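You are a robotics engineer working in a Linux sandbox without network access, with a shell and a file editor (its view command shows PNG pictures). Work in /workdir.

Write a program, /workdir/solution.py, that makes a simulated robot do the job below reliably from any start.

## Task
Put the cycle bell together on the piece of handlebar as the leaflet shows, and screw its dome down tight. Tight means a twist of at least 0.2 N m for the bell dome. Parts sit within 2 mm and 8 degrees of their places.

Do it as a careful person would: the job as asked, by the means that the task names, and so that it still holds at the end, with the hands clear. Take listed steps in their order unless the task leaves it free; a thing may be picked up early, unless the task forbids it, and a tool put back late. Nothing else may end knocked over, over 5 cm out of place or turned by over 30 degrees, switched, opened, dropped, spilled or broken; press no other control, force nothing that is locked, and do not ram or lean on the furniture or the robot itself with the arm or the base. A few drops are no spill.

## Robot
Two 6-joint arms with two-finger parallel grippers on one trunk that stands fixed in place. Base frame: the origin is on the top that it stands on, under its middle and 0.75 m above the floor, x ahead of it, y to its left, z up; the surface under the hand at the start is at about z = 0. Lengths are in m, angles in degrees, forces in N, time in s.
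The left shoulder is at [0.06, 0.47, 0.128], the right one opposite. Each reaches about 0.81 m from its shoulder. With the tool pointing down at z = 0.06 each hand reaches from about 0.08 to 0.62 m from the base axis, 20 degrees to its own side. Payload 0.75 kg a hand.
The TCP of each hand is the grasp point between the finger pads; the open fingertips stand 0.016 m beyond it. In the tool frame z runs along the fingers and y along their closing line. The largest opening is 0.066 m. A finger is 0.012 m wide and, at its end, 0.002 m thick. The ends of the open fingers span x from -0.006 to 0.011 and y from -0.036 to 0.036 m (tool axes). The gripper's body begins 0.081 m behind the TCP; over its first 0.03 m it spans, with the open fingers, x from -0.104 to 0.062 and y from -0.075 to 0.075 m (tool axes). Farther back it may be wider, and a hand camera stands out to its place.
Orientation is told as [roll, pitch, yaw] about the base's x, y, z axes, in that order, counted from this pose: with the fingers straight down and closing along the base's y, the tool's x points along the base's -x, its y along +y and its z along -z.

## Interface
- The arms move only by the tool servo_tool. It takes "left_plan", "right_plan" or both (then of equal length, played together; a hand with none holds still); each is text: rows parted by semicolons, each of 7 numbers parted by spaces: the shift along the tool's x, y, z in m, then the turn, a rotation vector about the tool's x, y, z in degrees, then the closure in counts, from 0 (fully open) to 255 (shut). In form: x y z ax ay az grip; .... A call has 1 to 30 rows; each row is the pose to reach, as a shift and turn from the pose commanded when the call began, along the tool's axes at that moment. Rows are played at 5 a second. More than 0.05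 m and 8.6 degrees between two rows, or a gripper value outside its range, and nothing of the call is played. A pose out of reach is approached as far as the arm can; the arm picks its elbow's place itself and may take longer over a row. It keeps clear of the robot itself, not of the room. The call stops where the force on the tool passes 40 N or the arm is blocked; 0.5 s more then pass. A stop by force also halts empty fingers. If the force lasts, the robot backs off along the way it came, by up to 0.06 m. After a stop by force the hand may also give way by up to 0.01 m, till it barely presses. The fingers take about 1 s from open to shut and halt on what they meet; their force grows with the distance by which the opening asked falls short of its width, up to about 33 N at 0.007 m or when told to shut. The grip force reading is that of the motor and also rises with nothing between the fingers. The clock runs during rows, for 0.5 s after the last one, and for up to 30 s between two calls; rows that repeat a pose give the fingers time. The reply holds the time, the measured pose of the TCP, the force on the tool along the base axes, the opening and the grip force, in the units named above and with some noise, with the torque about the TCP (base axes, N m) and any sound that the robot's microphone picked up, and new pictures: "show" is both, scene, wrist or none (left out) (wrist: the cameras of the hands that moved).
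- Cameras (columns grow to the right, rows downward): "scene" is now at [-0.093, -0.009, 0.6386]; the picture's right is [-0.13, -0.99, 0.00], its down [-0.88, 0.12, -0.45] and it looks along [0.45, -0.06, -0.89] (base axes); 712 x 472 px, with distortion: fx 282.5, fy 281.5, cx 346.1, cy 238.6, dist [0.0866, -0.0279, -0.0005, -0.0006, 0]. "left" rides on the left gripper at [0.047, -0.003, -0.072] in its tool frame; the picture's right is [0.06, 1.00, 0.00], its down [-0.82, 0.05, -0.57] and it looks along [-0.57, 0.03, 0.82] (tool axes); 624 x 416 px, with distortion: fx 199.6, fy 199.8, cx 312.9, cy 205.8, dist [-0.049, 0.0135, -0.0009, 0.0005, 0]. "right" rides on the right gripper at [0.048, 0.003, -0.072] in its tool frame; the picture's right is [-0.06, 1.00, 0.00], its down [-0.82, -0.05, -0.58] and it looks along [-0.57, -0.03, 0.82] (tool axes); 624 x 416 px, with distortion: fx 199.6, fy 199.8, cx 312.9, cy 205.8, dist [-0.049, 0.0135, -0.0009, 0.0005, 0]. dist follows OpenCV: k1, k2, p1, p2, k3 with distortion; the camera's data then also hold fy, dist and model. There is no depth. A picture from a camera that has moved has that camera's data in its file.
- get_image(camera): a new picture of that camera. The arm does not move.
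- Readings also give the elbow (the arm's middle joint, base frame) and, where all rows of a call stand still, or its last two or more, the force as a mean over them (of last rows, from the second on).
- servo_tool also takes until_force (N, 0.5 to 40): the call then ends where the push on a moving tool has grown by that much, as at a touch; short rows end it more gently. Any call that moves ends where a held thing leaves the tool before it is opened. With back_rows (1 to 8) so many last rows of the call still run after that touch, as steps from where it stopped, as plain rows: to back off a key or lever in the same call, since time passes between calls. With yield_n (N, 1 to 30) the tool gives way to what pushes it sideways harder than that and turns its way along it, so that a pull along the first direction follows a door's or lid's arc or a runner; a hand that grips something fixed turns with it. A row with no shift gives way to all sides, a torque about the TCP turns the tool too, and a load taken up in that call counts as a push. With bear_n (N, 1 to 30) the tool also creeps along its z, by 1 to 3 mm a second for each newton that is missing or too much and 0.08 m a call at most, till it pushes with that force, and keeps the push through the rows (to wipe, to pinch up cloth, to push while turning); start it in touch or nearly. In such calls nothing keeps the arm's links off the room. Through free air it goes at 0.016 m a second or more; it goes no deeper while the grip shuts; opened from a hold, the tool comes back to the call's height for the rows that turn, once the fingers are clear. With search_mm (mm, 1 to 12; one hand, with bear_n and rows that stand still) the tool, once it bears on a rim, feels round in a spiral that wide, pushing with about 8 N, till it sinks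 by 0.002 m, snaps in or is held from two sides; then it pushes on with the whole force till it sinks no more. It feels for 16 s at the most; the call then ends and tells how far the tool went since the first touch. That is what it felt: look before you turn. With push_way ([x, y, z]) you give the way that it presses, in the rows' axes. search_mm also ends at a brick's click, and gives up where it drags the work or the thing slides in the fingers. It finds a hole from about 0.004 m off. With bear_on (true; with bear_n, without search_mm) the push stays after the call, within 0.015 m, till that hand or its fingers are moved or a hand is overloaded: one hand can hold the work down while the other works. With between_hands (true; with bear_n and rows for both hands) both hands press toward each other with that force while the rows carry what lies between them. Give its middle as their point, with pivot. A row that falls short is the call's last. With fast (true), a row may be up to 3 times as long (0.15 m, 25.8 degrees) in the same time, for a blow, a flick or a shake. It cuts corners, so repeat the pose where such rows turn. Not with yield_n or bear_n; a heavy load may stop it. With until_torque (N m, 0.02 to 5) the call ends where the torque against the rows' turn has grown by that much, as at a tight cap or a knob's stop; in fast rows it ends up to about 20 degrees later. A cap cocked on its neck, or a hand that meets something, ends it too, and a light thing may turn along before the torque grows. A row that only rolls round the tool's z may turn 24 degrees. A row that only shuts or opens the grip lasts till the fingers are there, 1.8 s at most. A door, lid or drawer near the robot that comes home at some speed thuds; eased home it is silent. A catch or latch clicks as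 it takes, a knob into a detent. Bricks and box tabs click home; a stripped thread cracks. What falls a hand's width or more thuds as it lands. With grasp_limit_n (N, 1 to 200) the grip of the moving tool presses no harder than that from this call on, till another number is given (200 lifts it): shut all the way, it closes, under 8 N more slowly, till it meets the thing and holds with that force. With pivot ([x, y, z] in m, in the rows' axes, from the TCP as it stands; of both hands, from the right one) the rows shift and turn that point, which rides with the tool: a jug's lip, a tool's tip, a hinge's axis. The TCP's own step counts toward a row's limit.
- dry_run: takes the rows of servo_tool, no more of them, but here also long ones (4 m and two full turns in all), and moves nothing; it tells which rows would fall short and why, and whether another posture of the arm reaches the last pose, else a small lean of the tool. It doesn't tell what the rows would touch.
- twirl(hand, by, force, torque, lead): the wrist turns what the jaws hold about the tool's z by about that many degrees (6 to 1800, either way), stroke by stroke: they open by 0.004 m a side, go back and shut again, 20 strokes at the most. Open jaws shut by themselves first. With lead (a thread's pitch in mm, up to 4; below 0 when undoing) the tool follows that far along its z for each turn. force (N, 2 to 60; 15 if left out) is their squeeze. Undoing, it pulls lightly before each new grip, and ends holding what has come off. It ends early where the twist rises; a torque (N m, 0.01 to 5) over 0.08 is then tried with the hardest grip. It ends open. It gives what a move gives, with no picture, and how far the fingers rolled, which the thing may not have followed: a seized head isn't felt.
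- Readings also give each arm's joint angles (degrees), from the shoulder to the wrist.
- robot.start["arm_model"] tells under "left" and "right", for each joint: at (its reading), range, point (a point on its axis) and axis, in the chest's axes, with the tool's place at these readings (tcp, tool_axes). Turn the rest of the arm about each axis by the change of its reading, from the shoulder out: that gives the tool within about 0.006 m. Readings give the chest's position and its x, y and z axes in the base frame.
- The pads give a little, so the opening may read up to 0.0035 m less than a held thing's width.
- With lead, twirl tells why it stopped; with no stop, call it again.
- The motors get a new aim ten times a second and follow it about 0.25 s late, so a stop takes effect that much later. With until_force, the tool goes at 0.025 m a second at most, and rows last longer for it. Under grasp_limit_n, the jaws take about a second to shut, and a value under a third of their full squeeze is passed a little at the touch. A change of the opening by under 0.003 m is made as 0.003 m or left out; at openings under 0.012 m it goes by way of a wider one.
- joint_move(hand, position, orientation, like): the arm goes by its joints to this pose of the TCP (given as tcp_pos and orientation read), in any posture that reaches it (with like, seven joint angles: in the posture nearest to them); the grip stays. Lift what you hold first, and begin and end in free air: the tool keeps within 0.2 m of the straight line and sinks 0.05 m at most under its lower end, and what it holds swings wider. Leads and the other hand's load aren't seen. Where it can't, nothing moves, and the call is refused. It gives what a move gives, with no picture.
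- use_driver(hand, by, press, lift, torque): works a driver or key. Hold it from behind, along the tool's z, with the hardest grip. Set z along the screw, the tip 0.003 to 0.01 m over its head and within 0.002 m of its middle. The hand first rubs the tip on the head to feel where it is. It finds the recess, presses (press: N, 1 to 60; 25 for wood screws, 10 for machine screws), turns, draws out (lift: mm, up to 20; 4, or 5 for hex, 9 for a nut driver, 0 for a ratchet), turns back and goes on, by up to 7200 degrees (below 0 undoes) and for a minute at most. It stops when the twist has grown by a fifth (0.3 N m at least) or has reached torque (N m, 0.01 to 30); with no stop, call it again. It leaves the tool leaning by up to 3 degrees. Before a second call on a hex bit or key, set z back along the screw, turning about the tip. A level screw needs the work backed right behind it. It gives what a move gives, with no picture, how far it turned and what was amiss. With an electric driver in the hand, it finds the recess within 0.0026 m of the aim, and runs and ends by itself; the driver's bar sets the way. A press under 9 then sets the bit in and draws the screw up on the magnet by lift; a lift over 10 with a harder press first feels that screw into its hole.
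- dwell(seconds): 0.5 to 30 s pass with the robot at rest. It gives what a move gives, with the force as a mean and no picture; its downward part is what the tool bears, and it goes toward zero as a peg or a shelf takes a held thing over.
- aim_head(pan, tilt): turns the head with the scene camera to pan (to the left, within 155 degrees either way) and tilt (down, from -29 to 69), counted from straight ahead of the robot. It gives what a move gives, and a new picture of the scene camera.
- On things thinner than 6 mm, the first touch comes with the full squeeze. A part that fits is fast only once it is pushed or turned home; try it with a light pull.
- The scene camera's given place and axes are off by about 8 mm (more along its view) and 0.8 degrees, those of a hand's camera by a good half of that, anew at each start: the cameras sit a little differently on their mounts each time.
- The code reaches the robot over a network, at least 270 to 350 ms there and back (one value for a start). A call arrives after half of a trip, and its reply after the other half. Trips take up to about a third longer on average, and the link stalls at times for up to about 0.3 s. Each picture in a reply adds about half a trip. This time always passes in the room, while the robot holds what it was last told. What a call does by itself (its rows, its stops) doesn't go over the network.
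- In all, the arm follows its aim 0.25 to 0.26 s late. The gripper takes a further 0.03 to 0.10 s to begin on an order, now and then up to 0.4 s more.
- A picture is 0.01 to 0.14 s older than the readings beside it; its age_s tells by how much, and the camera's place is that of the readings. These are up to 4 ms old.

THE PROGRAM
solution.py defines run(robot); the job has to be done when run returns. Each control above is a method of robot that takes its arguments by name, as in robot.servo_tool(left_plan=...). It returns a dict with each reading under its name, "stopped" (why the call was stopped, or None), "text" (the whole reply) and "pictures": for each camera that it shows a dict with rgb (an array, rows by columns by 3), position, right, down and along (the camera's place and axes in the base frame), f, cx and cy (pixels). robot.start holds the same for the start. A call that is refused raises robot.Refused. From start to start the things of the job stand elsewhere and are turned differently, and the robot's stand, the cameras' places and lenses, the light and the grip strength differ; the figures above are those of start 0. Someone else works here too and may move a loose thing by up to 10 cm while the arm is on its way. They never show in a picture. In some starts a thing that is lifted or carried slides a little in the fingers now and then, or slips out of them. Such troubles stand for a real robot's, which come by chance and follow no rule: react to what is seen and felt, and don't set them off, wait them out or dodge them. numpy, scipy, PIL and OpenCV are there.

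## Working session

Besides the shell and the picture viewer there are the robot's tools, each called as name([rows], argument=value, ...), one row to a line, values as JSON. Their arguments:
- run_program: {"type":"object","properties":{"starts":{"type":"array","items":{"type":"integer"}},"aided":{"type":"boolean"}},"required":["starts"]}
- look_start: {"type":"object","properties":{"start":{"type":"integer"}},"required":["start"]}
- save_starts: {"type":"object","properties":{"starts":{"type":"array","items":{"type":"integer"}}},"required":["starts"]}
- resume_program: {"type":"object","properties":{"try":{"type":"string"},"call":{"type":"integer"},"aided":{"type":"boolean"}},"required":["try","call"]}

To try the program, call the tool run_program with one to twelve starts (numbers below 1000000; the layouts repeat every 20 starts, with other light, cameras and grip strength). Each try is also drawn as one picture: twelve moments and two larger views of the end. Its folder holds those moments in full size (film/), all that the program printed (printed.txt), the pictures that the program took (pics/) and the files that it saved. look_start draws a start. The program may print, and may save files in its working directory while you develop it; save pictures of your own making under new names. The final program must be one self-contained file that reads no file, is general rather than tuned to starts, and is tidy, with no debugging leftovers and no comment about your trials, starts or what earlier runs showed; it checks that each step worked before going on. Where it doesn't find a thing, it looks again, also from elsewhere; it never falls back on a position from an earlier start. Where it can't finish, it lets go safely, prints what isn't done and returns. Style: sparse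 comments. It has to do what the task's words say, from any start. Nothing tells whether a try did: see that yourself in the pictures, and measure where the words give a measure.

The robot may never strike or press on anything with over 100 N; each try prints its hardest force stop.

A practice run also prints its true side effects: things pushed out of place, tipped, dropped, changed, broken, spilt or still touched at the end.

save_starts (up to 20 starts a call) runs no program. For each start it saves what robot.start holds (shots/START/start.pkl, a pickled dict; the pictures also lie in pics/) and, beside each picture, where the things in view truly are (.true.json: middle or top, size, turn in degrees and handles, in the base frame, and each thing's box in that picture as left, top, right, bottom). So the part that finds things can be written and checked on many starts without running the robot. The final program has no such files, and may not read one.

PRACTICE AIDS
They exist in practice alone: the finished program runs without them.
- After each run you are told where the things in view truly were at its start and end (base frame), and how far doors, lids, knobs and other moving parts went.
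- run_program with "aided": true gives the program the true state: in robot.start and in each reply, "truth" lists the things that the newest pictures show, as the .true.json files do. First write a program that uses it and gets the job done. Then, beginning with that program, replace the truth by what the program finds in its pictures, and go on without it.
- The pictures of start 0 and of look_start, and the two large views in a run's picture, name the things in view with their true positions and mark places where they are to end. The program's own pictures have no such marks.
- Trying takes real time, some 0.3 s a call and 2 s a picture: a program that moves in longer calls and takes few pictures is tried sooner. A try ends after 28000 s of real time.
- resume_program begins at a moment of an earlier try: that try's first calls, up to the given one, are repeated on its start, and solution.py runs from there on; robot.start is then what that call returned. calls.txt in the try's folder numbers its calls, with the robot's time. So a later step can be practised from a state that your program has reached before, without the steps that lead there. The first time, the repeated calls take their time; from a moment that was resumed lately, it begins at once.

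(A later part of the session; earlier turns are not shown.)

```bash
cd /workdir && ls && wc -l src/*.py && cat dev/build.sh && cat src/h_job.py
```

```text
__pycache__
dev
pics
runs
shots
solution.py
src
start0
  109 src/a_base.py
  296 src/b_shapes.py
  136 src/c_vision.py
  179 src/c_wfind.py
  196 src/d_arm.py
  166 src/e_plan.py
   49 src/f_load.py
  208 src/g_table.py
  411 src/h_job.py
 1750 total
#!/bin/bash
# build.sh [RUNDIR N [EXPERIMENT.py]]
cd /workdir
if [ -n "$3" ]; then sed '/^# DEV/,$d' runs/$1/solution.py | grep -v '^RESUME=' > solution.py; cat $3 >> solution.py; else cat src/*.py > solution.py; fi
[ -n "$1" ] && echo "RESUME=('$1',$2)" >> solution.py
cat dev/hook.py >> solution.py; python3 -m py_compile solution.py
# ---------------------------------------------------------------- the job

RELAY_COST = 4
HOVER = POST_TOP + 12
# A part let go this far above its place slides home by itself.
SLIDE = 2.5
# The dome's thread takes about three turns.
THREAD, STROKE = 1080, 150
TIGHT, ENOUGH = .2, .5


class Job(Table):
    def __init__(self, robot):
        super().__init__(robot)
        self.load = self.lost_at = None
        self.turned, self.twist = 0., 0.

    # ------------------------------------------------------------ choosing how

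    def free_spots(self, part):
        things = [thing._replace(margin=4) for thing in self.obstacles(None, part)]
        ring = np.concatenate([np.c_[circle(r, n=36), np.full(36, 2)] for r in np.linspace(0, part.radius + 32, 6)])
        spots = [at(x, y) for x in range(125, 420, 35) for y in range(-210, 211, 35)]
        spots = [spot for spot in spots if crowding(apply(spot, ring), things) < .5]
        return sorted(spots, key=lambda spot: max(gap(spot, at(*shoulder(hand))) for hand in SIDE))

    def plan(self, part):
        """The best way to bring a part to its place, or else to lay it down so that it is nearer to that. Tells which."""
        place, holds, starts, ends = self.places[part], holds_on(part), [], []
        for arm in self.arms:
            starts.append(options(arm, part, place, self.obstacles(arm, part), holds))
            found = options(arm, part, self.stand_for(arm) @ raised(part.goal, SLIDE), self.obstacles(arm, part, 4),
                            [hold for hold in holds if hold.mounts], [SPARE_TO_LET_GO], HOVER - part.goal[2, 3])
            ends.append({hold: end._replace(cost=end.cost + hold.blindness) for hold, end in found.items()})
        direct = cheapest([way._replace(cost=way.cost + (arm.stand is None))
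                           for arm, way in zip(self.arms, map(best_way, self.arms, starts, ends))])
        best, things = direct, self.obstacles(None, part, 12)
        for rest in sorted(part.rests, key=turns_to_stand):
            turns = turns_to_stand(rest)
            goals = [righting_holds(part, turns)] * 2 if turns else ends
            goals = [{hold: found[hold] for hold in shortlist(found, part, rest)} for found in goals]
            floor = RELAY_COST + sum(min([o.cost for found in ways for o in found.values()], default=NO_WAY) for ways in (starts, goals))
            for k, spot in enumerate(self.free_spots(part)[:24:2]):
                for pose in part.headings(rest, 30):
                    if best.cost < floor + 1 + k:
                        break
                    there = cheapest([best_way(arm, found, laying_down(arm, part, spot @ pose, things, found))
                                      for arm, found in zip(self.arms, starts)])
                    if there.cost + 15 * turns < best.cost:
                        onward = cheapest([best_way(arm, options(arm, part, spot @ pose, things, found), found)
                                           for arm, found in zip(self.arms, goals)])
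                        best = cheapest([best, there._replace(cost=there.cost + RELAY_COST + onward.cost)])
        if best.cost >= NO_WAY:
            self.fallen.add(part)
            raise Trouble("no hand can take the %s where it lies" % part.name)
        note(" plan", best.arm.hand, "final" if best is direct else "RELAY to tilt %d" % tilt_of(best.end.pose), best.cost, tuple(best.hold.grip), "lean", best.hold.lean, "open", best.start.opening, "costs", best.start.cost, best.end.cost, best.end.pose[:2, 3])
        return best, best is direct

    def choose(self, part):
        """Plans, and plans again after the chosen hand has had a close look."""
        if part in self.fallen:
            self.examine(part)
            return self.plan(part)
        inspected = None
        for _ in range(5):
            way, final = self.plan(part)
            if way.arm is inspected:
                break
            arm, before = way.arm, self.places[part]
            self.take_turn(arm)
            expected = self.places[part]
            tool = at(*(expected - before)[:2, 3]) @ way.start.tool
            arm.open(min(WIDE, way.start.opening + 10))
            self.travel(arm, arm.within_reach(backed(tool, 85 / abs(tool[2, 2]))))
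            if not self.note_places(arm.picture(), arm, part):
                del self.places[part]
                self.fallen.add(part)
                raise Trouble("the %s is not where it was seen" % part.name)
            inspected = arm if gap(self.places[part], expected) < 30 else None
        return way, final

    # ------------------------------------------------------------ picking and laying down

    def close_in(self, arm, tool, within=1.2):
        for k in range(8):
            done = arm.move(tool, .6 if k else 1.5)
            miss = (arm.tool - tool)[:3, 3]
            note("  at", miss, arm.reply[arm.hand + "_wrist_force"])
            if np.hypot(*miss[:2]) < within + .15 * k and -2.5 < miss[2] < 1 + .15 * k + 2 * arm.bears:
                return
            if not done or k and (np.hypot(*miss[:2]) > 5 or arm.bears and miss[2] > 5):
                break
        raise Trouble("the %s hand does not get to its place" % arm.hand)

    def pick(self, part, way):
        self.take_turn(way.arm)
        arm, pose, hold = way.arm, way.start.pose, inv(way.start.pose) @ way.start.tool
        planned = apply(inv(hold), way.hold.grip[:3]) - TIP
        arm.open(way.start.opening)
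        self.travel(arm, arm.within_reach(backed(pose @ hold, 32)), but=part)
        pose = self.refit(arm, part, pose, 12)
        arm.move(backed(pose @ hold, 10), 5, look=True)
        pose = self.refit(arm, part, pose, 6)
        for _ in range(3):
            self.close_in(arm, pose @ hold)
            arm.relax()
            load = Load(arm, part, way.hold, pose)
            self.fallen.add(part)
            arm.shut(look=True)
            load.look(first=True)
            miss = load.contact - planned
            note("  width", arm.width, arm.reply[arm.hand + "_finger_force"], "miss", miss)
            if load.quality > .25 and abs(miss[0]) < 3 and miss[2] < 2.5:
                break
            arm.open(way.start.opening, look=True)
            pose = self.refit(arm, part, load.pose, 6)
        else:
            raise Trouble("the %s gives no good grip" % part.name)
        self.load = load
        del self.places[part]
        arm.move(raised(arm.tool, 20) if pose[2, 3] > 35 else backed(arm.tool, 20), 4, look=True)
        load.look()
        return load

    def let_go(self, arm, upward):
        self.load = None
        arm.relax()
        arm.open(min(WIDE, arm.width + 1 + SPARE_TO_LET_GO))
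        near, far = [raised(arm.tool, by) if upward else backed(arm.tool, by) for by in (12, 30)]
        arm.follow(arm.line(arm.tool, near, 1.5) + arm.line(near, arm.within_reach(far), 8))

    def put_down(self, load, pose, look=True):
        arm, part = load.arm, load.part

        def lowest():
            return apply(arm.tool, load.points())[:, 2].min()

        self.travel(arm, load.tool_for(raised(pose, 14)), load, look)
        if look:
            load.look()
        arm.move(load.tool_for(raised(pose, 8)), 2)
        for _ in range(4):
            if lowest() > .8 and not arm.bears:
                arm.move(raised(arm.tool, -lowest() - .5), 1.2, touch=True)
        note("  down", lowest(), part.lowest(load.pose), tilt_of(load.pose), arm.reply[arm.hand + "_wrist_force"])
        if not load.is_held:
            raise Trouble("the %s slipped out" % part.name)
        self.places[part] = at(*(load.pose - pose)[:2, 3]) @ pose
        if look and tilt_of(pose) < 1 and part.lowest(load.pose) < 2.5:
            self.fallen.discard(part)
        self.let_go(arm, False)

    def set_aside(self, load):
        """Lays a part down on a free spot, as it is held."""
        arm, part = load.arm, load.part
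        if gap(load.pose, arm.stand) < 45:
            arm.move(arm.within_reach(raised(arm.tool, max(0, HOVER - part.lowest(load.pose)))), 3, touch=True)
        things, hold = self.obstacles(arm, part, 12), Hold(load.hold.grip, 0)
        hold.pose = inv(load.held)
        for rest in part.rests:
            for spot in sorted(self.free_spots(part), key=lambda spot: gap(spot, load.pose))[:12]:
                found = [options(arm, part, spot @ pose, things, [hold]).get(hold) for pose in part.headings(rest, 30)]
                best = min(filter(None, found), key=lambda o: o.cost, default=None)
                if best is not None and best.cost < 8:
                    return self.put_down(load, best.pose, look=False)
        raise Trouble("there is no room for the %s" % part.name)

    # ------------------------------------------------------------ mounting

    def offset(self, load, goal):
        """Looks; gives the goal in the base frame and the held part's shift and turn from it."""
        load.look(free=(load.pose - goal)[2, 3] > max(load.part.entry - 7, 3))
        stand = self.sight(load.arm, load)
        seen = inv(stand) @ load.pose
        note("  offset", (seen - goal)[:3, 3], untwist(inv(goal) @ seen)[3:], "over entry", (seen - goal)[2, 3] - load.part.entry, load.arm.reply[load.arm.hand + "_wrist_force"])
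        return stand @ goal, (seen - goal)[:3, 3], np.linalg.norm(untwist(inv(goal) @ seen)[3:])

    def line_up(self, load, goal):
        """Brings a part to just over its pin; gives the goal in the base frame and the part's height over it."""
        arm, part = load.arm, load.part
        for k in range(9):
            target, shift, askew = self.offset(load, goal)
            tool, aside, over = load.tool_for(raised(target, SLIDE)), np.hypot(*shift[:2]), shift[2] - part.entry
            crowded = crowding(apply(tool, gripper_points(round(arm.width))), self.obstacles(arm, part, 1))
            if load.quality < .2 or strain(arm, tool) + crowded >= NO_WAY or tilt_of(tool @ DOWN) > 50:
                raise Trouble("the %s sits badly in the fingers" % part.name)
            if aside < .4 + .06 * k and .5 < over < 7 and askew < 2.5 or aside < 2 and over < -3:
                break
            height = over if over > 10 and (aside > 4 or askew > 5) else np.clip(over - 1, 2.5, 7)
            arm.move(load.tool_for(raised(target, part.entry + height)), .5 if abs(over - height) < 3 else 2, look=True)
        return target, shift[2]

    def insert(self, load, goal):
        """Lowers a part onto its pin; if it comes to rest on the pin's top, tries again a little along the line of sight."""
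        arm, entry = load.arm, load.part.entry
        self.travel(arm, arm.within_reach(load.tool_for(raised(arm.stand @ goal, HOVER - goal[2, 3]))), load)
        sight = unit((inv(arm.stand) @ arm.tool)[:2, 0])
        for nudge in (0, 0, 1, -1):
            target, height = self.line_up(load, at(*sight * nudge) @ goal)
            for _ in range(5):
                inside = height < entry - 2.5
                arm.move(load.tool_for(raised(target, -1 if inside else max(entry - 6, -1))), 1.5 if inside else .6, look=True, touch=True)
                target, (_, _, height), _ = self.offset(load, goal)
                if height < 1.2 or arm.push > 12 and inside or arm.bears and (height > entry - 2.5 or inside and height < 4.5):
                    break
            if height < max(entry - 7, min(4.5, entry - 2.5)):
                return
            note("  NOT IN")
            arm.move(raised(arm.tool, entry + 5 - height), 1.5, look=True, touch=True)
        raise Trouble("the %s does not go onto its pin" % load.part.name)

    def mount(self, part):
        near, self.lost_at = self.lost_at, None
        self.seek(part, near)
        for _ in range(6):
            way, final = self.choose(part)
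            way.hold.failures += 1
            load = self.pick(part, way)
            if final:
                goal = min([part.goal @ twin for twin in part.twins], key=lambda g: abs(wrap(yaw_of(g) - yaw_of(way.end.pose))))
                self.insert(load, goal)
                self.let_go(load.arm, True)
                self.seated[part] = goal
                self.fallen.discard(part)
                return
            self.put_down(load, way.end.pose)
            way.hold.failures -= 1
        raise Trouble("the %s could not be brought into a good grip" % part.name)

    # ------------------------------------------------------------ checking and straightening

    def review(self, arm, part, yaw):
        """Looks at the bell with the hand turned to yaw; gives the poses on the stand of the part and the lever, where seen."""
        point = apply(arm.stand, (-8, 0, 60))
        spins = wrap(yaw - arm.heading(point) + np.array([0, 25, -25]))
        arm.open(WIDE)
        picture = self.look_at(arm, point, (50, 65, 85), spins, False)
        stand, seen = self.sight(arm), {}
        for other in {part, LEVER} if picture else ():
            goal, axes = stand @ self.seated[other], level_axes(other.shape, stand @ self.seated[other])
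            axes[:2, 3] = goal[:2, 3]
            sigma = (.7, .7, 2, 2, 4 if part is LEVER else 2, 12) if other is part else (.3, .3, .5, .5, .5, 12)
            yaws = range(-30, 31, 10) if other is LEVER else range(-75, 91, 15) if other is STRIKER else [0]
            starts = [raised(goal, z) @ at(yaw=turned) for z in ((0, 4) if other is part else (0,)) for turned in yaws]
            others = self.fixtures(stand, other)[1:]
            fit = max([picture.fit(other.shape, start, sigma, (4, 3, 2, 2), others, axes=axes) for start in starts], key=evidence)
            note("  RESULT", other.name, (fit.pose - goal)[:3, 3], untwist(inv(goal) @ fit.pose)[3:], fit.quality, fit.seen)
            if fit.quality > .3 and fit.seen > 15:
                seen[other] = inv(stand) @ fit.pose
        return seen

    def straighten(self, part, seen):
        """Turns a part on its pin, from where it is seen to its place."""
        goal, ways = self.seated[part], []
        askew = wrap(yaw_of(seen) - yaw_of(goal), part.period)
        for arm in self.arms:
            things, pose = self.obstacles(arm, part, 5), self.stand_for(arm) @ goal @ at(yaw=askew)
            holds = [hold for hold in holds_on(part) if abs(hold.lean) <= 36 and hold.grip.handle == (part is LEVER)]
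            for hold, start in options(arm, part, pose, things, holds).items():
                end = option(arm, hold, start.pose @ at(yaw=-askew), things, SPARES[1:], 20)
                ways.append(Way(start.cost + end.cost + (arm.stand is None), arm, hold, start, end))
        cost, arm, hold, start, _ = cheapest(ways)
        note(" STRAIGHTEN", part.name, askew, cost, hold and (hold.grip, hold.lean))
        if cost >= NO_WAY:
            raise Trouble("the %s cannot be reached to be turned" % part.name)
        place = inv(self.stand_for(arm)) @ start.pose
        self.take_turn(arm)
        arm.open(start.opening)
        self.travel(arm, arm.within_reach(backed(arm.stand @ place @ hold.pose, 25)))
        arc = [place @ at(yaw=-yaw) @ hold.pose for yaw in np.linspace(0, askew, int(abs(askew) / 3) + 3)]
        stand = self.sight(arm)
        self.close_in(arm, stand @ arc[0])
        arm.shut(8)
        arm.follow([arm.solve(stand @ tool) for tool in arc], touch=True)
        # The open hand finds its place more exactly; closing there centres the part.
        arm.open(hold.grip.width + SPARES[1], look=True)
        self.close_in(arm, self.sight(arm) @ arc[-1], .5)
        arm.shut(8)
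        self.let_go(arm, False)

    def verify(self, part):
        """Sees that a part is down on its pin and that all stands straight."""
        for yaw, allowed in ((0, 4.5), (70, 5), (-70, 5.5), (0, 6), (180, 6.5), (0, 7)):
            arm = min(self.arms, key=lambda a: gap(a.tool, self.stand) + 1000 * (a.stand is None))
            seen = self.review(arm, part, yaw)
            # Till the bridge is on, the lever lies tipped on its pin.
            high, tipped = (4.5, 9) if part is LEVER else (2.5, 6)
            down = part in seen and seen[part][2, 3] < part.goal[2, 3] + high and tilt_of(seen[part]) < tipped
            if not down and yaw == -70 and self.turned == 0:
                del self.seated[part]
                self.fallen.add(part)
                self.lost_at = self.stand[:3, 3]
                raise Trouble("the %s is not seated" % part.name)
            askew = [p for p in (LEVER, STRIKER) if p in seen and abs(wrap(yaw_of(seen[p]) - yaw_of(p.goal), p.period)) > allowed]
            if down and askew:
                self.straighten(askew[0], seen[askew[0]])
            elif down and LEVER in seen:
                return
        raise Trouble("the parts are not seen to sit straight")

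    # ------------------------------------------------------------ screwing

    def over_dome(self, arm, stand, height):
        """The tool's pose at the start of a stroke, with its fingertips at a height on the dome as it was put on."""
        pose = stand @ raised(DOME.goal, height + TIP[2]) @ DOWN
        return pose @ at(yaw=-STROKE - arm.solve(pose)[5])

    def tighten(self, arm):
        """Turns on in small steps with the hardest grip, till it is enough or the pads slip; gives the greatest twist felt."""
        arm.shut()
        twists = [min(arm.torque, 0.)]
        while len(twists) < 24 and max(twists) - .15 < twists[-1] < ENOUGH and arm.aim[5] < JOINT_HIGH[5]:
            arm.roll(arm.aim[5] + 1.2, .6)
            twists.append(arm.torque)
        note("   tighten", np.array(twists))
        return max(twists)

    def screw(self):
        arm = max(self.arms, key=lambda a: slack(a.solve(self.over_dome(a, self.stand, 25))))
        self.take_turn(arm)
        arm.open(WIDE)
        self.travel(arm, arm.within_reach(self.over_dome(arm, arm.stand, 34)))
        drag = .1
        for _ in range(8):
            depth = 6 - min(self.turned, THREAD) / 450
            arm.move(self.over_dome(arm, self.sight(arm), depth + 14), 4, look=True)
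            self.close_in(arm, self.over_dome(arm, self.sight(arm), depth))
            arm.relax()
            arm.shut(18)
            if abs(arm.width - 58) > 3:
                raise Trouble("the dome is not in the fingers")
            arm.relax(press=4 if self.turned < 400 else 1)
            start = arm.joints[5]
            free = arm.roll(STROKE, 10, until_torque=.2)
            self.turned += arm.joints[5] - start
            note("  stroke", self.turned, arm.width, arm.reply[arm.hand + "_finger_force"], "tip", apply(inv(arm.stand) @ arm.tool, [0, 0, 15.7]), arm.torque)
            if free and self.turned < THREAD + 100:
                drag = np.clip(arm.torque, .05, .15)
            elif self.turned > THREAD / 2:
                self.twist = self.tighten(arm) - drag
            else:
                # Stiff this early, the dome sits askew on its thread: it is turned back to start again.
                start = arm.joints[5]
                arm.roll(-STROKE, 10, until_torque=.4)
                self.turned = max(0, self.turned + arm.joints[5] - start)
            if self.twist < TIGHT:
                arm.relax()
            arm.open(WIDE)
            arm.move(arm.within_reach(raised(arm.tool, 20)), 4)
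            if self.twist > TIGHT + .1:
                return
            arm.roll(-STROKE, 20)
        raise Trouble("the dome does not come tight")

    # ------------------------------------------------------------ the whole

    def recover(self):
        """Frees the hands after a step that did not work."""
        load = self.load
        if load is not None:
            load.arm.relax()
            if load.is_held:
                self.set_aside(load)
            else:
                self.load, self.lost_at = None, load.pose[:3, 3]
        for arm in self.arms:
            if arm.tool[2, 3] < 130 and (load is None or arm.grip == 255):
                arm.relax()
                if arm.grip == 255 and load is None:
                    arm.open(min(WIDE, arm.width + 8))
                arm.move(arm.within_reach(backed(arm.tool, 30)), 4, touch=True)

    def persist(self, step, *what, tries=10):
        """Repeats a step until it works; tells whether it did."""
        for k in range(tries):
            try:
                if k:
                    self.recover()
                note("=====", step.__name__, *[p.name for p in what])
                step(*what)
                return True
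            except (Trouble, self.robot.Refused) as trouble:
                note("TROUBLE", trouble)
                print("Trouble: %s." % trouble)
        return False

    def assemble(self, part):
        if part not in self.seated:
            self.mount(part)
        self.verify(part)

    def retire(self):
        if self.load is not None:
            self.let_go(self.load.arm, True)
        for arm in self.arms:
            self.park(arm)

    def work(self):
        undone = ["put on the " + part.name for part in PARTS] + ["screw the dome tight", "see that all sits straight"]
        steps = [(self.assemble, part) for part in PARTS] + [(self.screw,), (self.verify, DOME)]
        if self.persist(self.find_stand, tries=2):
            while steps and self.persist(*steps.pop(0)):
                undone.pop(0)
        if undone:
            self.persist(self.recover, tries=2)
        self.persist(self.retire, tries=3)
        print("Not done: %s." % "; ".join(undone) if undone else "The bell is together; its dome took a twist of %.2f N m." % self.twist)


def run(robot):
    Job(robot).work()
```

```bash
cd /workdir && cat src/a_base.py src/b_shapes.py
```

```text
"""Assembles the cycle bell. Lengths are in mm and angles in degrees; poses are 4 x 4 matrices."""
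from collections import namedtuple
from functools import lru_cache
from itertools import product

import cv2
import numpy as np
from scipy.optimize import least_squares
from scipy.spatial.transform import Rotation


# ---------------------------------------------------------------- poses and kinematics

def frame(rotation=None, place=(0, 0, 0)):
    pose = np.eye(4)
    if rotation is not None:
        pose[:3, :3] = rotation
    pose[:3, 3] = place
    return pose


def inv(pose):
    return frame(pose[:3, :3].T, -pose[:3, :3].T @ pose[:3, 3])


def turn(x=0., y=0., z=0.):
    return cv2.Rodrigues(np.radians(np.array([x, y, z], float)))[0]


def twist(v):
    return frame(turn(*v[3:]), v[:3])


def untwist(pose):
    return np.r_[pose[:3, 3], Rotation.from_matrix(pose[:3, :3]).as_rotvec(degrees=True)]


def at(x=0., y=0., z=0., yaw=0.):
    return frame(turn(z=yaw), (x, y, z))


def raised(pose, by):
    return at(z=by) @ pose


def backed(pose, by):
    return pose @ at(z=-by)


def apply(pose, points):
    return np.asarray(points, float) @ pose[:3, :3].T + pose[:3, 3]


def unit(v):
    return v / np.maximum(np.linalg.norm(v, axis=-1, keepdims=True), 1e-12)


def wrap(angle, period=360):
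    return (angle + period / 2) % period - period / 2


def yaw_of(pose):
    return np.degrees(np.arctan2(pose[1, 0] - pose[0, 1], pose[0, 0] + pose[1, 1]))


def tilt_of(pose):
    return np.degrees(np.arccos(np.clip(pose[2, 2], -1, 1)))


def gap(a, b):
    return np.linalg.norm(a[:2, 3] - b[:2, 3])


DOWN = frame(np.diag([-1., 1., -1.]))
SIDE = {"left": 1, "right": -1}
UPPER_ARM = np.array([59.5, 0, 300])
FOREARM, HAND = 300., 200.
# The upper arms are kept from leaning far back, where the room is not seen.
JOINT_LOW = np.array([-170, -20, 27, -150, 14, -168])
JOINT_HIGH = np.array([170, 68, 165, 150, 121, 168])


def shoulder(hand):
    return np.array([60, 470 * SIDE[hand], 128.])


def forward(hand, q):
    upper = turn(z=q[0]) @ turn(y=q[1])
    fore = upper @ turn(y=q[2])
    tool = fore @ turn(z=q[3]) @ turn(y=q[4]) @ turn(z=q[5])
    return frame(tool, shoulder(hand) + upper @ UPPER_ARM + FOREARM * fore[:, 2] + HAND * tool[:, 2])


def inverse(hand, pose):
    """Joint angles for a tool pose; out of reach, those of the stretched arm."""
    wrist = pose[:3, 3] - HAND * pose[:3, 2] - shoulder(hand)
    upper, kink = np.linalg.norm(UPPER_ARM), np.arctan2(UPPER_ARM[0], UPPER_ARM[2])
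    bend = np.arccos(np.clip((wrist @ wrist - upper ** 2 - FOREARM ** 2) / (2 * upper * FOREARM), -1, 1))
    lift = np.arctan2(np.hypot(*wrist[:2]), wrist[2]) - np.arctan2(FOREARM * np.sin(bend), upper + FOREARM * np.cos(bend))
    q = np.degrees([np.arctan2(wrist[1], wrist[0]), lift - kink, bend + kink])
    m = (turn(z=q[0]) @ turn(y=q[1] + q[2])).T @ pose[:3, :3]
    return np.r_[q, np.degrees([np.arctan2(m[1, 2], m[0, 2]), np.arccos(np.clip(m[2, 2], -1, 1)), np.arctan2(m[2, 1], -m[2, 0])])]


def slack(q):
    """How far the joints are from their nearest limit."""
    return min((q - JOINT_LOW).min(), (JOINT_HIGH - q).min())


# ---------------------------------------------------------------- shapes

# Colour cues: weights on red, green and blue that rise from outside an edge to inside it.
DARK = np.array([-1, -1, -1.]) / 3
BLUE = np.array([-1, 0, 1.])
RED = np.array([.8, -.96, 0])
PALE = np.array([0, .2, .8])
BRASS = np.array([.48, .4, -.88])
ALONG_Y = np.array([[1., 0, 0], [0, 0, -1], [0, 1, 0]])
OUTLINE, FACE, ALWAYS = 0, 1, 2


def circle(r, x=0., y=0., n=24, start=0, end=360):
    a = np.radians(np.linspace(start, end, n, endpoint=end - start < 360))
    return np.c_[x + r * np.cos(a), y + r * np.sin(a)]


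def box(x0, x1, y0, y1):
    return np.array([[x0, y0], [x1, y0], [x1, y1], [x0, y1]], float)


def stadium(half, r):
    return np.r_[circle(r, half, 0, 9, -90, 90), circle(r, -half, 0, 9, 90, 270)]


class Shape:
    """Convex prisms that fill space, and samples of the edges by which a camera knows them."""

    def __init__(self, step=1.):
        self.step, self.solids, self.rows = step, [], []

    def line(self, a, b, out1, out2, cue, weight=1., signed=True, kind=OUTLINE, owner=-1):
        length = np.linalg.norm(b - a)
        n = max(1, round(length / self.step))
        for t in (np.arange(n) + .5) / n:
            self.rows.append(np.r_[a + t * (b - a), (b - a) / length, out1, out2, cue,
                                   weight * min(1, length / n / self.step), signed, kind, owner])

    def prism(self, polygon, z0, z1, cue=None, axes=np.eye(3), ends=(0, 1), **style):
        sides = np.roll(polygon, -1, 0) - polygon
        out = np.c_[unit(np.c_[sides[:, 1], -sides[:, 0]]), np.zeros(len(sides))] @ axes.T
        low, high = [np.c_[polygon, np.full(len(sides), z)] @ axes.T for z in (z0, z1)]
        up = axes[:, 2]
        self.solids.append((np.r_[out, [up, -up]], np.r_[(out * low).sum(1), z1, -z0], np.r_[low, high]))
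        if cue is None:
            return
        style["owner"] = len(self.solids) - 1
        for i in range(len(sides)):
            self.line(low[i], high[i], out[i], out[i - 1], cue, **style)
            for end in ends:
                rim = (low, high)[end]
                self.line(rim[i - 1], rim[i], out[i - 1], (-up, up)[end], cue, **style)

    def hole(self, r, x, z0, z1, weight):
        for z, facing in ((z0, -1), (z1, 1)):
            self.ring(circle(r, x, 0, 12), z, DARK, facing=facing, weight=weight)

    def ring(self, polygon, z, cue, closed=True, facing=1, **style):
        points = np.c_[polygon, np.full(len(polygon), z)]
        for i in range(0 if closed else 1, len(points)):
            a, b = points[i - 1], points[i]
            self.line(a, b, unit(np.cross(b - a, [0, 0, 1])), [0, 0, facing], cue, kind=FACE, **style)

    def done(self):
        rows = np.array(self.rows)
        self.points, self.along, self.out1, self.out2, self.cue = [rows[:, i:i + 3] for i in range(0, 15, 3)]
        self.weight, self.signed, self.kind, self.owner = rows[:, 15:].T
        self.middle = np.average(self.points, 0, self.weight)
        self.skin = np.concatenate([self.points] + [corners for _, _, corners in self.solids])
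        return self

    def moved(self, pose):
        self.points = apply(pose, self.points)
        self.along, self.out1, self.out2 = [v @ pose[:3, :3].T for v in (self.along, self.out1, self.out2)]
        return self

    def distance(self, points):
        """How near the points come to the shape; 40 stands for anything farther."""
        least = 40.
        points = points[((points > self.skin.min(0) - least) & (points < self.skin.max(0) + least)).all(1)]
        for out, level, corners in self.solids if len(points) else ():
            near = points[((points > corners.min(0) - least) & (points < corners.max(0) + least)).all(1)]
            least = (near @ out.T - level).max(1).min(initial=least)
        return least

    def hides(self, eye, points, owner=None, shrink=.3):
        hidden = np.zeros(len(points), bool)
        for i, (out, level, _) in enumerate(self.solids):
            rate = (points - eye) @ out.T
            rate[abs(rate) < 1e-9] = 1e-9
            t = (level - shrink - out @ eye) / rate
            crossed = np.where(rate < 0, t, 0).max(1) < np.minimum(np.where(rate > 0, t, 1).min(1), 1)
            hidden |= crossed if owner is None else crossed & (owner != i)
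        return hidden

    def visible(self, eye):
        """Indices of the edge samples seen from eye, with their directions along and outward across the view."""
        view = eye - self.points
        faces1, faces2 = (view * self.out1).sum(1) > 0, (view * self.out2).sum(1) > 0
        i = np.flatnonzero(np.where(self.kind == OUTLINE, faces1 != faces2, faces2 | (self.kind == ALWAYS)))
        i = i[~self.hides(eye, self.points[i], self.owner[i])]
        out = self.out1[i] + self.out2[i] * (self.kind[i, None] == OUTLINE)
        across = unit(np.cross(self.along[i], view[i]))
        return i, self.along[i], across * np.sign((across * out).sum(1))[:, None]


class Dome(Shape):
    """A smooth convex body of revolution, known by its silhouette alone."""

    def __init__(self, radius=29.3, skirt=10., height=29., power=2.35):
        super().__init__()
        a = np.linspace(0, np.pi / 2, 30)
        profile = [(radius, 0.)] + list(zip(radius * np.cos(a) ** (2 / power), skirt + (height - skirt) * np.sin(a) ** (2 / power)))
        self.middle = np.array([0, 0, 14.])
        self.points = np.concatenate([np.c_[circle(r, n=120), np.full(120, z)] for r, z in profile])
        self.weight, self.signed = np.ones(len(self.points)), np.zeros(len(self.points))
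        self.cue = np.tile(-2 * DARK, (len(self.points), 1))
        for r, z0, z1 in ((radius, 0, 19), (24, 19, 25), (15, 25, height)):
            self.prism(circle(r), z0, z1)
        self.skin = self.points[::7]

    def visible(self, eye):
        axis = unit(self.middle - eye)
        u = unit(np.cross(axis, [.6, .8, 0]))
        across = circle(1, n=120) @ [u, np.cross(axis, u)]
        view = self.points - eye
        return (across @ (view / (view @ axis)[:, None]).T).argmax(1), np.cross(axis, across), across


FRONT_PIN, SIDE_PIN = (-19., -2.), (0., -15.)
FLOOR, RIM, PIN_TOP, POST_TOP = 46., 50.2, 63., 78.


def stand_shape():
    s = Shape(2.)
    s.prism(box(-28, 28, -72, 72), 0, 3.8, BLUE)
    for y in (43.4, -56.8):
        s.prism(box(-14.6, 14.6, 3.8, 42.2), y, y + 13.4, BLUE, ALONG_Y, weight=.3)
    s.prism(circle(11, 0, 29.2), -68, 68, PALE, ALONG_Y, weight=.2, signed=False)
    s.prism(circle(27.5, n=48), 41.3, FLOOR, PALE, ends=(0,), weight=.3, signed=False)
    s.ring(circle(27.55, n=44, start=-160, end=160), RIM, PALE, closed=False, signed=False)
    s.ring(circle(26, n=44, start=-160, end=160), RIM, DARK, closed=False, weight=.4)
    for x in (-20, 20):
        for y in (-64, 64):
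            s.ring(circle(4.6, x, y, 12), 5, -BLUE)
    s.prism(circle(3, n=8), FLOOR, POST_TOP)
    for pin in (FRONT_PIN, SIDE_PIN):
        s.prism(circle(1.5, *pin, 6), FLOOR, PIN_TOP)
    return s.done()


def lever_shape():
    s = Shape()
    s.prism(circle(4.36), 0, 9.3, RED)
    s.prism(box(-22.4, -2.6, -3.45, 3.45), .2, 2.4, RED)
    pad = [[-25.5, -8.1], [-23.4, -8.1], [-22.4, -7.1], [-22.4, 7.1], [-23.4, 8.1], [-25.5, 8.1], [-26.5, 7.1], [-26.5, -7.1]]
    s.prism(np.array(pad), .5, 14, RED, weight=.6)
    sector = np.r_[[[3, -.8]], circle(18.1, n=4, start=-14, end=14), [[3, .8]]]
    s.prism(sector @ turn(z=-28.5)[:2, :2].T, 0, 2.4, RED)
    s.hole(1.95, 0, 0, 9.3, 2)
    return s.done()


def gear_shape():
    s = Shape()
    s.prism(circle(9.4, n=36), 3.6, 9.8, PALE)
    s.prism(circle(4.5, n=12), 0, 3.6, PALE, ends=(0,), signed=False)
    s.hole(1.86, 0, 0, 9.8, 3)
    return s.done()


def bridge_shape():
    s = Shape()
    s.prism(stadium(11.45, 4), 0, 6.3, BLUE)
    for x in (-11.5, 11.5):
        s.hole(1.85, x, 0, 6.3, 2)
    return s.done()


def striker_shape():
    s = Shape()
    s.prism(circle(5.75), 0, 15.2, DARK, weight=.3)
    s.prism(stadium(15, 5.6), 15.2, 18, .3 * DARK - .7 * BRASS)
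    s.hole(3.25, 0, 0, 18, 2)
    for x in (-15, 15):
        s.prism(circle(5.15, x), 18, 21.7, BRASS)
        s.ring(circle(1.67, x, 0, 8), 22.2, -BRASS)
    return s.done()


# Corners of a finger in the tool frame, with y counted from the inner face of its tip.
FINGER = np.array([[17.04, 21.64, -29.53], [8.42, 2.65, 13.85], [8.41, .04, 15.78], [-1.76, -.08, 15.58],
                   [-16.89, 4.16, -25.75], [-25, 6.42, -47.99], [-19.63, 7.96, -58.4], [-19.41, 7.86, -62.86]])
TIP = np.array([3.3, 0, 15.7])


def finger_corners(width, side):
    return (FINGER + [0, width / 2, 0]) * [1, side, 1]


def finger_shape(width):
    s = Shape()
    for side in (-1, 1):
        corners = finger_corners(width, side)
        for i, out in ((0, (1, .5, .3)), (2, (0, -1, 1)), (3, (-1, -1, 0)), (4, (-1, -1, 0)), (6, (-1, -1, 0))):
            s.line(corners[i], corners[i + 1], np.array(out) * [1, side, 1], np.zeros(3), DARK, kind=ALWAYS)
    return s.done()


def slab(z, x0, x1, y0, y1, step, filled=False):
    xs, ys = [np.linspace(a, b, int((b - a) / step) + 2) for a, b in ((x0, x1), (y0, y1))]
    return [(x, y, z) for x in xs for y in ys if filled or x in (x0, x1) or y in (y0, y1)]


@lru_cache(None)
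def gripper_points(*widths):
    """Points on the gripper's surface at the given openings, the closer together the nearer the fingertips."""
    sections = np.array([[-81, -27, 27, 5, 42], [-48, -26, 22, 5, 30], [-29.5, -19, 18, 3, 22.5], [15.7, -1.8, 8.4, 0, 2.2]])
    finger = []
    for z in [*np.linspace(15.7, -44, 20), -50, -57, -65, -73]:
        finger += slab(z, *[np.interp(z, sections[:, 0], c) for c in sections.T[1:]], 3.5 if z > -45 else 8)
    finger = np.concatenate([np.array(finger) + [0, width / 2, 0] for width in widths])
    body = slab(-80, -105, 63, -76, 76, 10, True) + slab(-66, 36, 64, -18, 18, 8, True)
    body += slab(-95, -105, 63, -76, 76, 15) + slab(-111, -105, 63, -76, 76, 20) + slab(-150, -104, 62, -50, 50, 30)
    return np.r_[finger, finger * [1, -1, 1], body]


def rest_shape():
    s = Shape(2.)
    s.prism(box(-25, 25, -20, 20), 0, 4, BLUE + PALE / 2)
    s.prism(circle(3, n=8), 4, 19)
    return s.done()


def block(polygon, z0, z1, axes=np.eye(3)):
    s = Shape(50.)
    s.prism(polygon, z0, z1, DARK, axes)
    return s.done()


STAND = stand_shape()
MAST_FOOT = block(circle(54, n=12), 0, 20)
MAST = block(np.array([[-28, 0], [28, 0], [-105, 500], [-200, 500]]), -24, 24, ALONG_Y)
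SHOULDER = block(circle(125, n=12), 0, 100)
# The leaflet leans back from its front edge, which runs along y through the origin.
LEAFLET = block(np.array([[0, 0], [200, 0], [155, 268]]), -215, 215, ALONG_Y)

# A place to hold a part. x, y, z: its middle; yaw: the tool's turn on it; width: its size between the fingers;
# bite: how far the fingertips reach past it; cost: how poor a choice it is; handle: not used to mount the part;
# roll: 90 where the fingers close on the part's top and bottom.
Grip = namedtuple("Grip", "x y z yaw width bite cost handle roll", defaults=(0, False, 0))


class Part:
    """colour, radius: the blob that it makes in a picture; period: the turn after which it looks the same (0: round);
    goal: its pose on the stand; top: the height of its pin; downs: its directions that point down when it lies tipped."""

    def __init__(self, name, shape, colour, radius, period, goal=np.eye(4), top=0., grips=(), downs=()):
        self.name, self.shape, self.colour, self.radius, self.period = name, shape, colour, radius, period
        self.goal, self.entry, self.grips = goal, top - goal[2, 3], grips
        self.twins = [at(yaw=yaw) for yaw in range(0, 360, period or 15)]
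        self.rests = [np.eye(4)]
        for down in unit(np.array(downs, float).reshape(-1, 3)):
            pose = frame(turn(*unit(np.cross(down, [0, 0, -1])) * np.degrees(np.arccos(-down[2]))))
            self.rests.append(raised(pose, -self.lowest(pose)))

    def lowest(self, pose):
        return apply(pose, self.shape.skin)[:, 2].min()

    def centre(self, pose):
        return apply(pose, self.shape.middle)

    def headings(self, rest, step):
        """The rest turned in all ways that look different, with the part's middle over the origin."""
        span = (self.period or 1) if tilt_of(rest) < 1 else 360
        return [at(yaw=yaw) @ at(*-self.centre(rest)[:2]) @ rest for yaw in range(0, span, step)]


LEVER = Part("thumb lever", lever_shape(), "red", 18, 360, at(*FRONT_PIN, FLOOR, -5.8), PIN_TOP,
             [Grip(0, 0, 7, yaw, 8.7, 3, abs(wrap(yaw, 180)) / 40) for yaw in range(0, 360, 20)]
             + [Grip(-24.45, 0, 8, yaw, 16.2, 3, .5, True) for yaw in (0, 180)]
             + [Grip(-24.45, y, 10.5, yaw, 4.1, 3, 4, True) for yaw in (90, 270) for y in (-4, 4)],
             [(-.112, -.994, 0), (.16, .987, 0), (-1, 0, 0), (.173, 0, .985)])
GEAR = Part("gear wheel", gear_shape(), "pale", 9, 0, at(*SIDE_PIN, FLOOR), PIN_TOP, [Grip(0, 0, 6.7, 0, 18, 3.7)],
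            [(.59, 0, -.81), (1, 0, 0), (.001, 0, 1)])
BRIDGE = Part("gear bridge", bridge_shape(), "blue", 8, 180, at(-9.5, -8.5, 56.2, -34.4), PIN_TOP,
              [Grip(0, 0, 3.15, 90, 31, 2.6)] + [Grip(x, 0, 3.15, 0, 8, 2.6, .5 + abs(x) / 8) for x in (0, -8, 8)]
              + [Grip(x, 0, 3.15, 0, 6.3, 3, 2, True, 90) for x in (0, -9, 9)], [(0, 1, 0)])
STRIKER = Part("striker", striker_shape(), "brass", 20, 180, at(0, 0, 49, 90), POST_TOP,
               [Grip(0, 0, 16.6, 0, 11.5, 3.6), Grip(0, 0, 17.6, 90, 41, 4, .25), Grip(0, 0, 6, 90, 11.5, 3, 1, True)],
               [(0, 1, 0), (.001, 0, 1)])
DOME = Part("dome", Dome(), "pale", 29, 0, at(0, 0, 55.3), 61.3, [Grip(0, 0, 7.5, 0, 58.6, 3.5)])
REST = Part("striker rest", rest_shape(), "pale", 24, 180)
PARTS = LEVER, GEAR, BRIDGE, STRIKER, DOME
```

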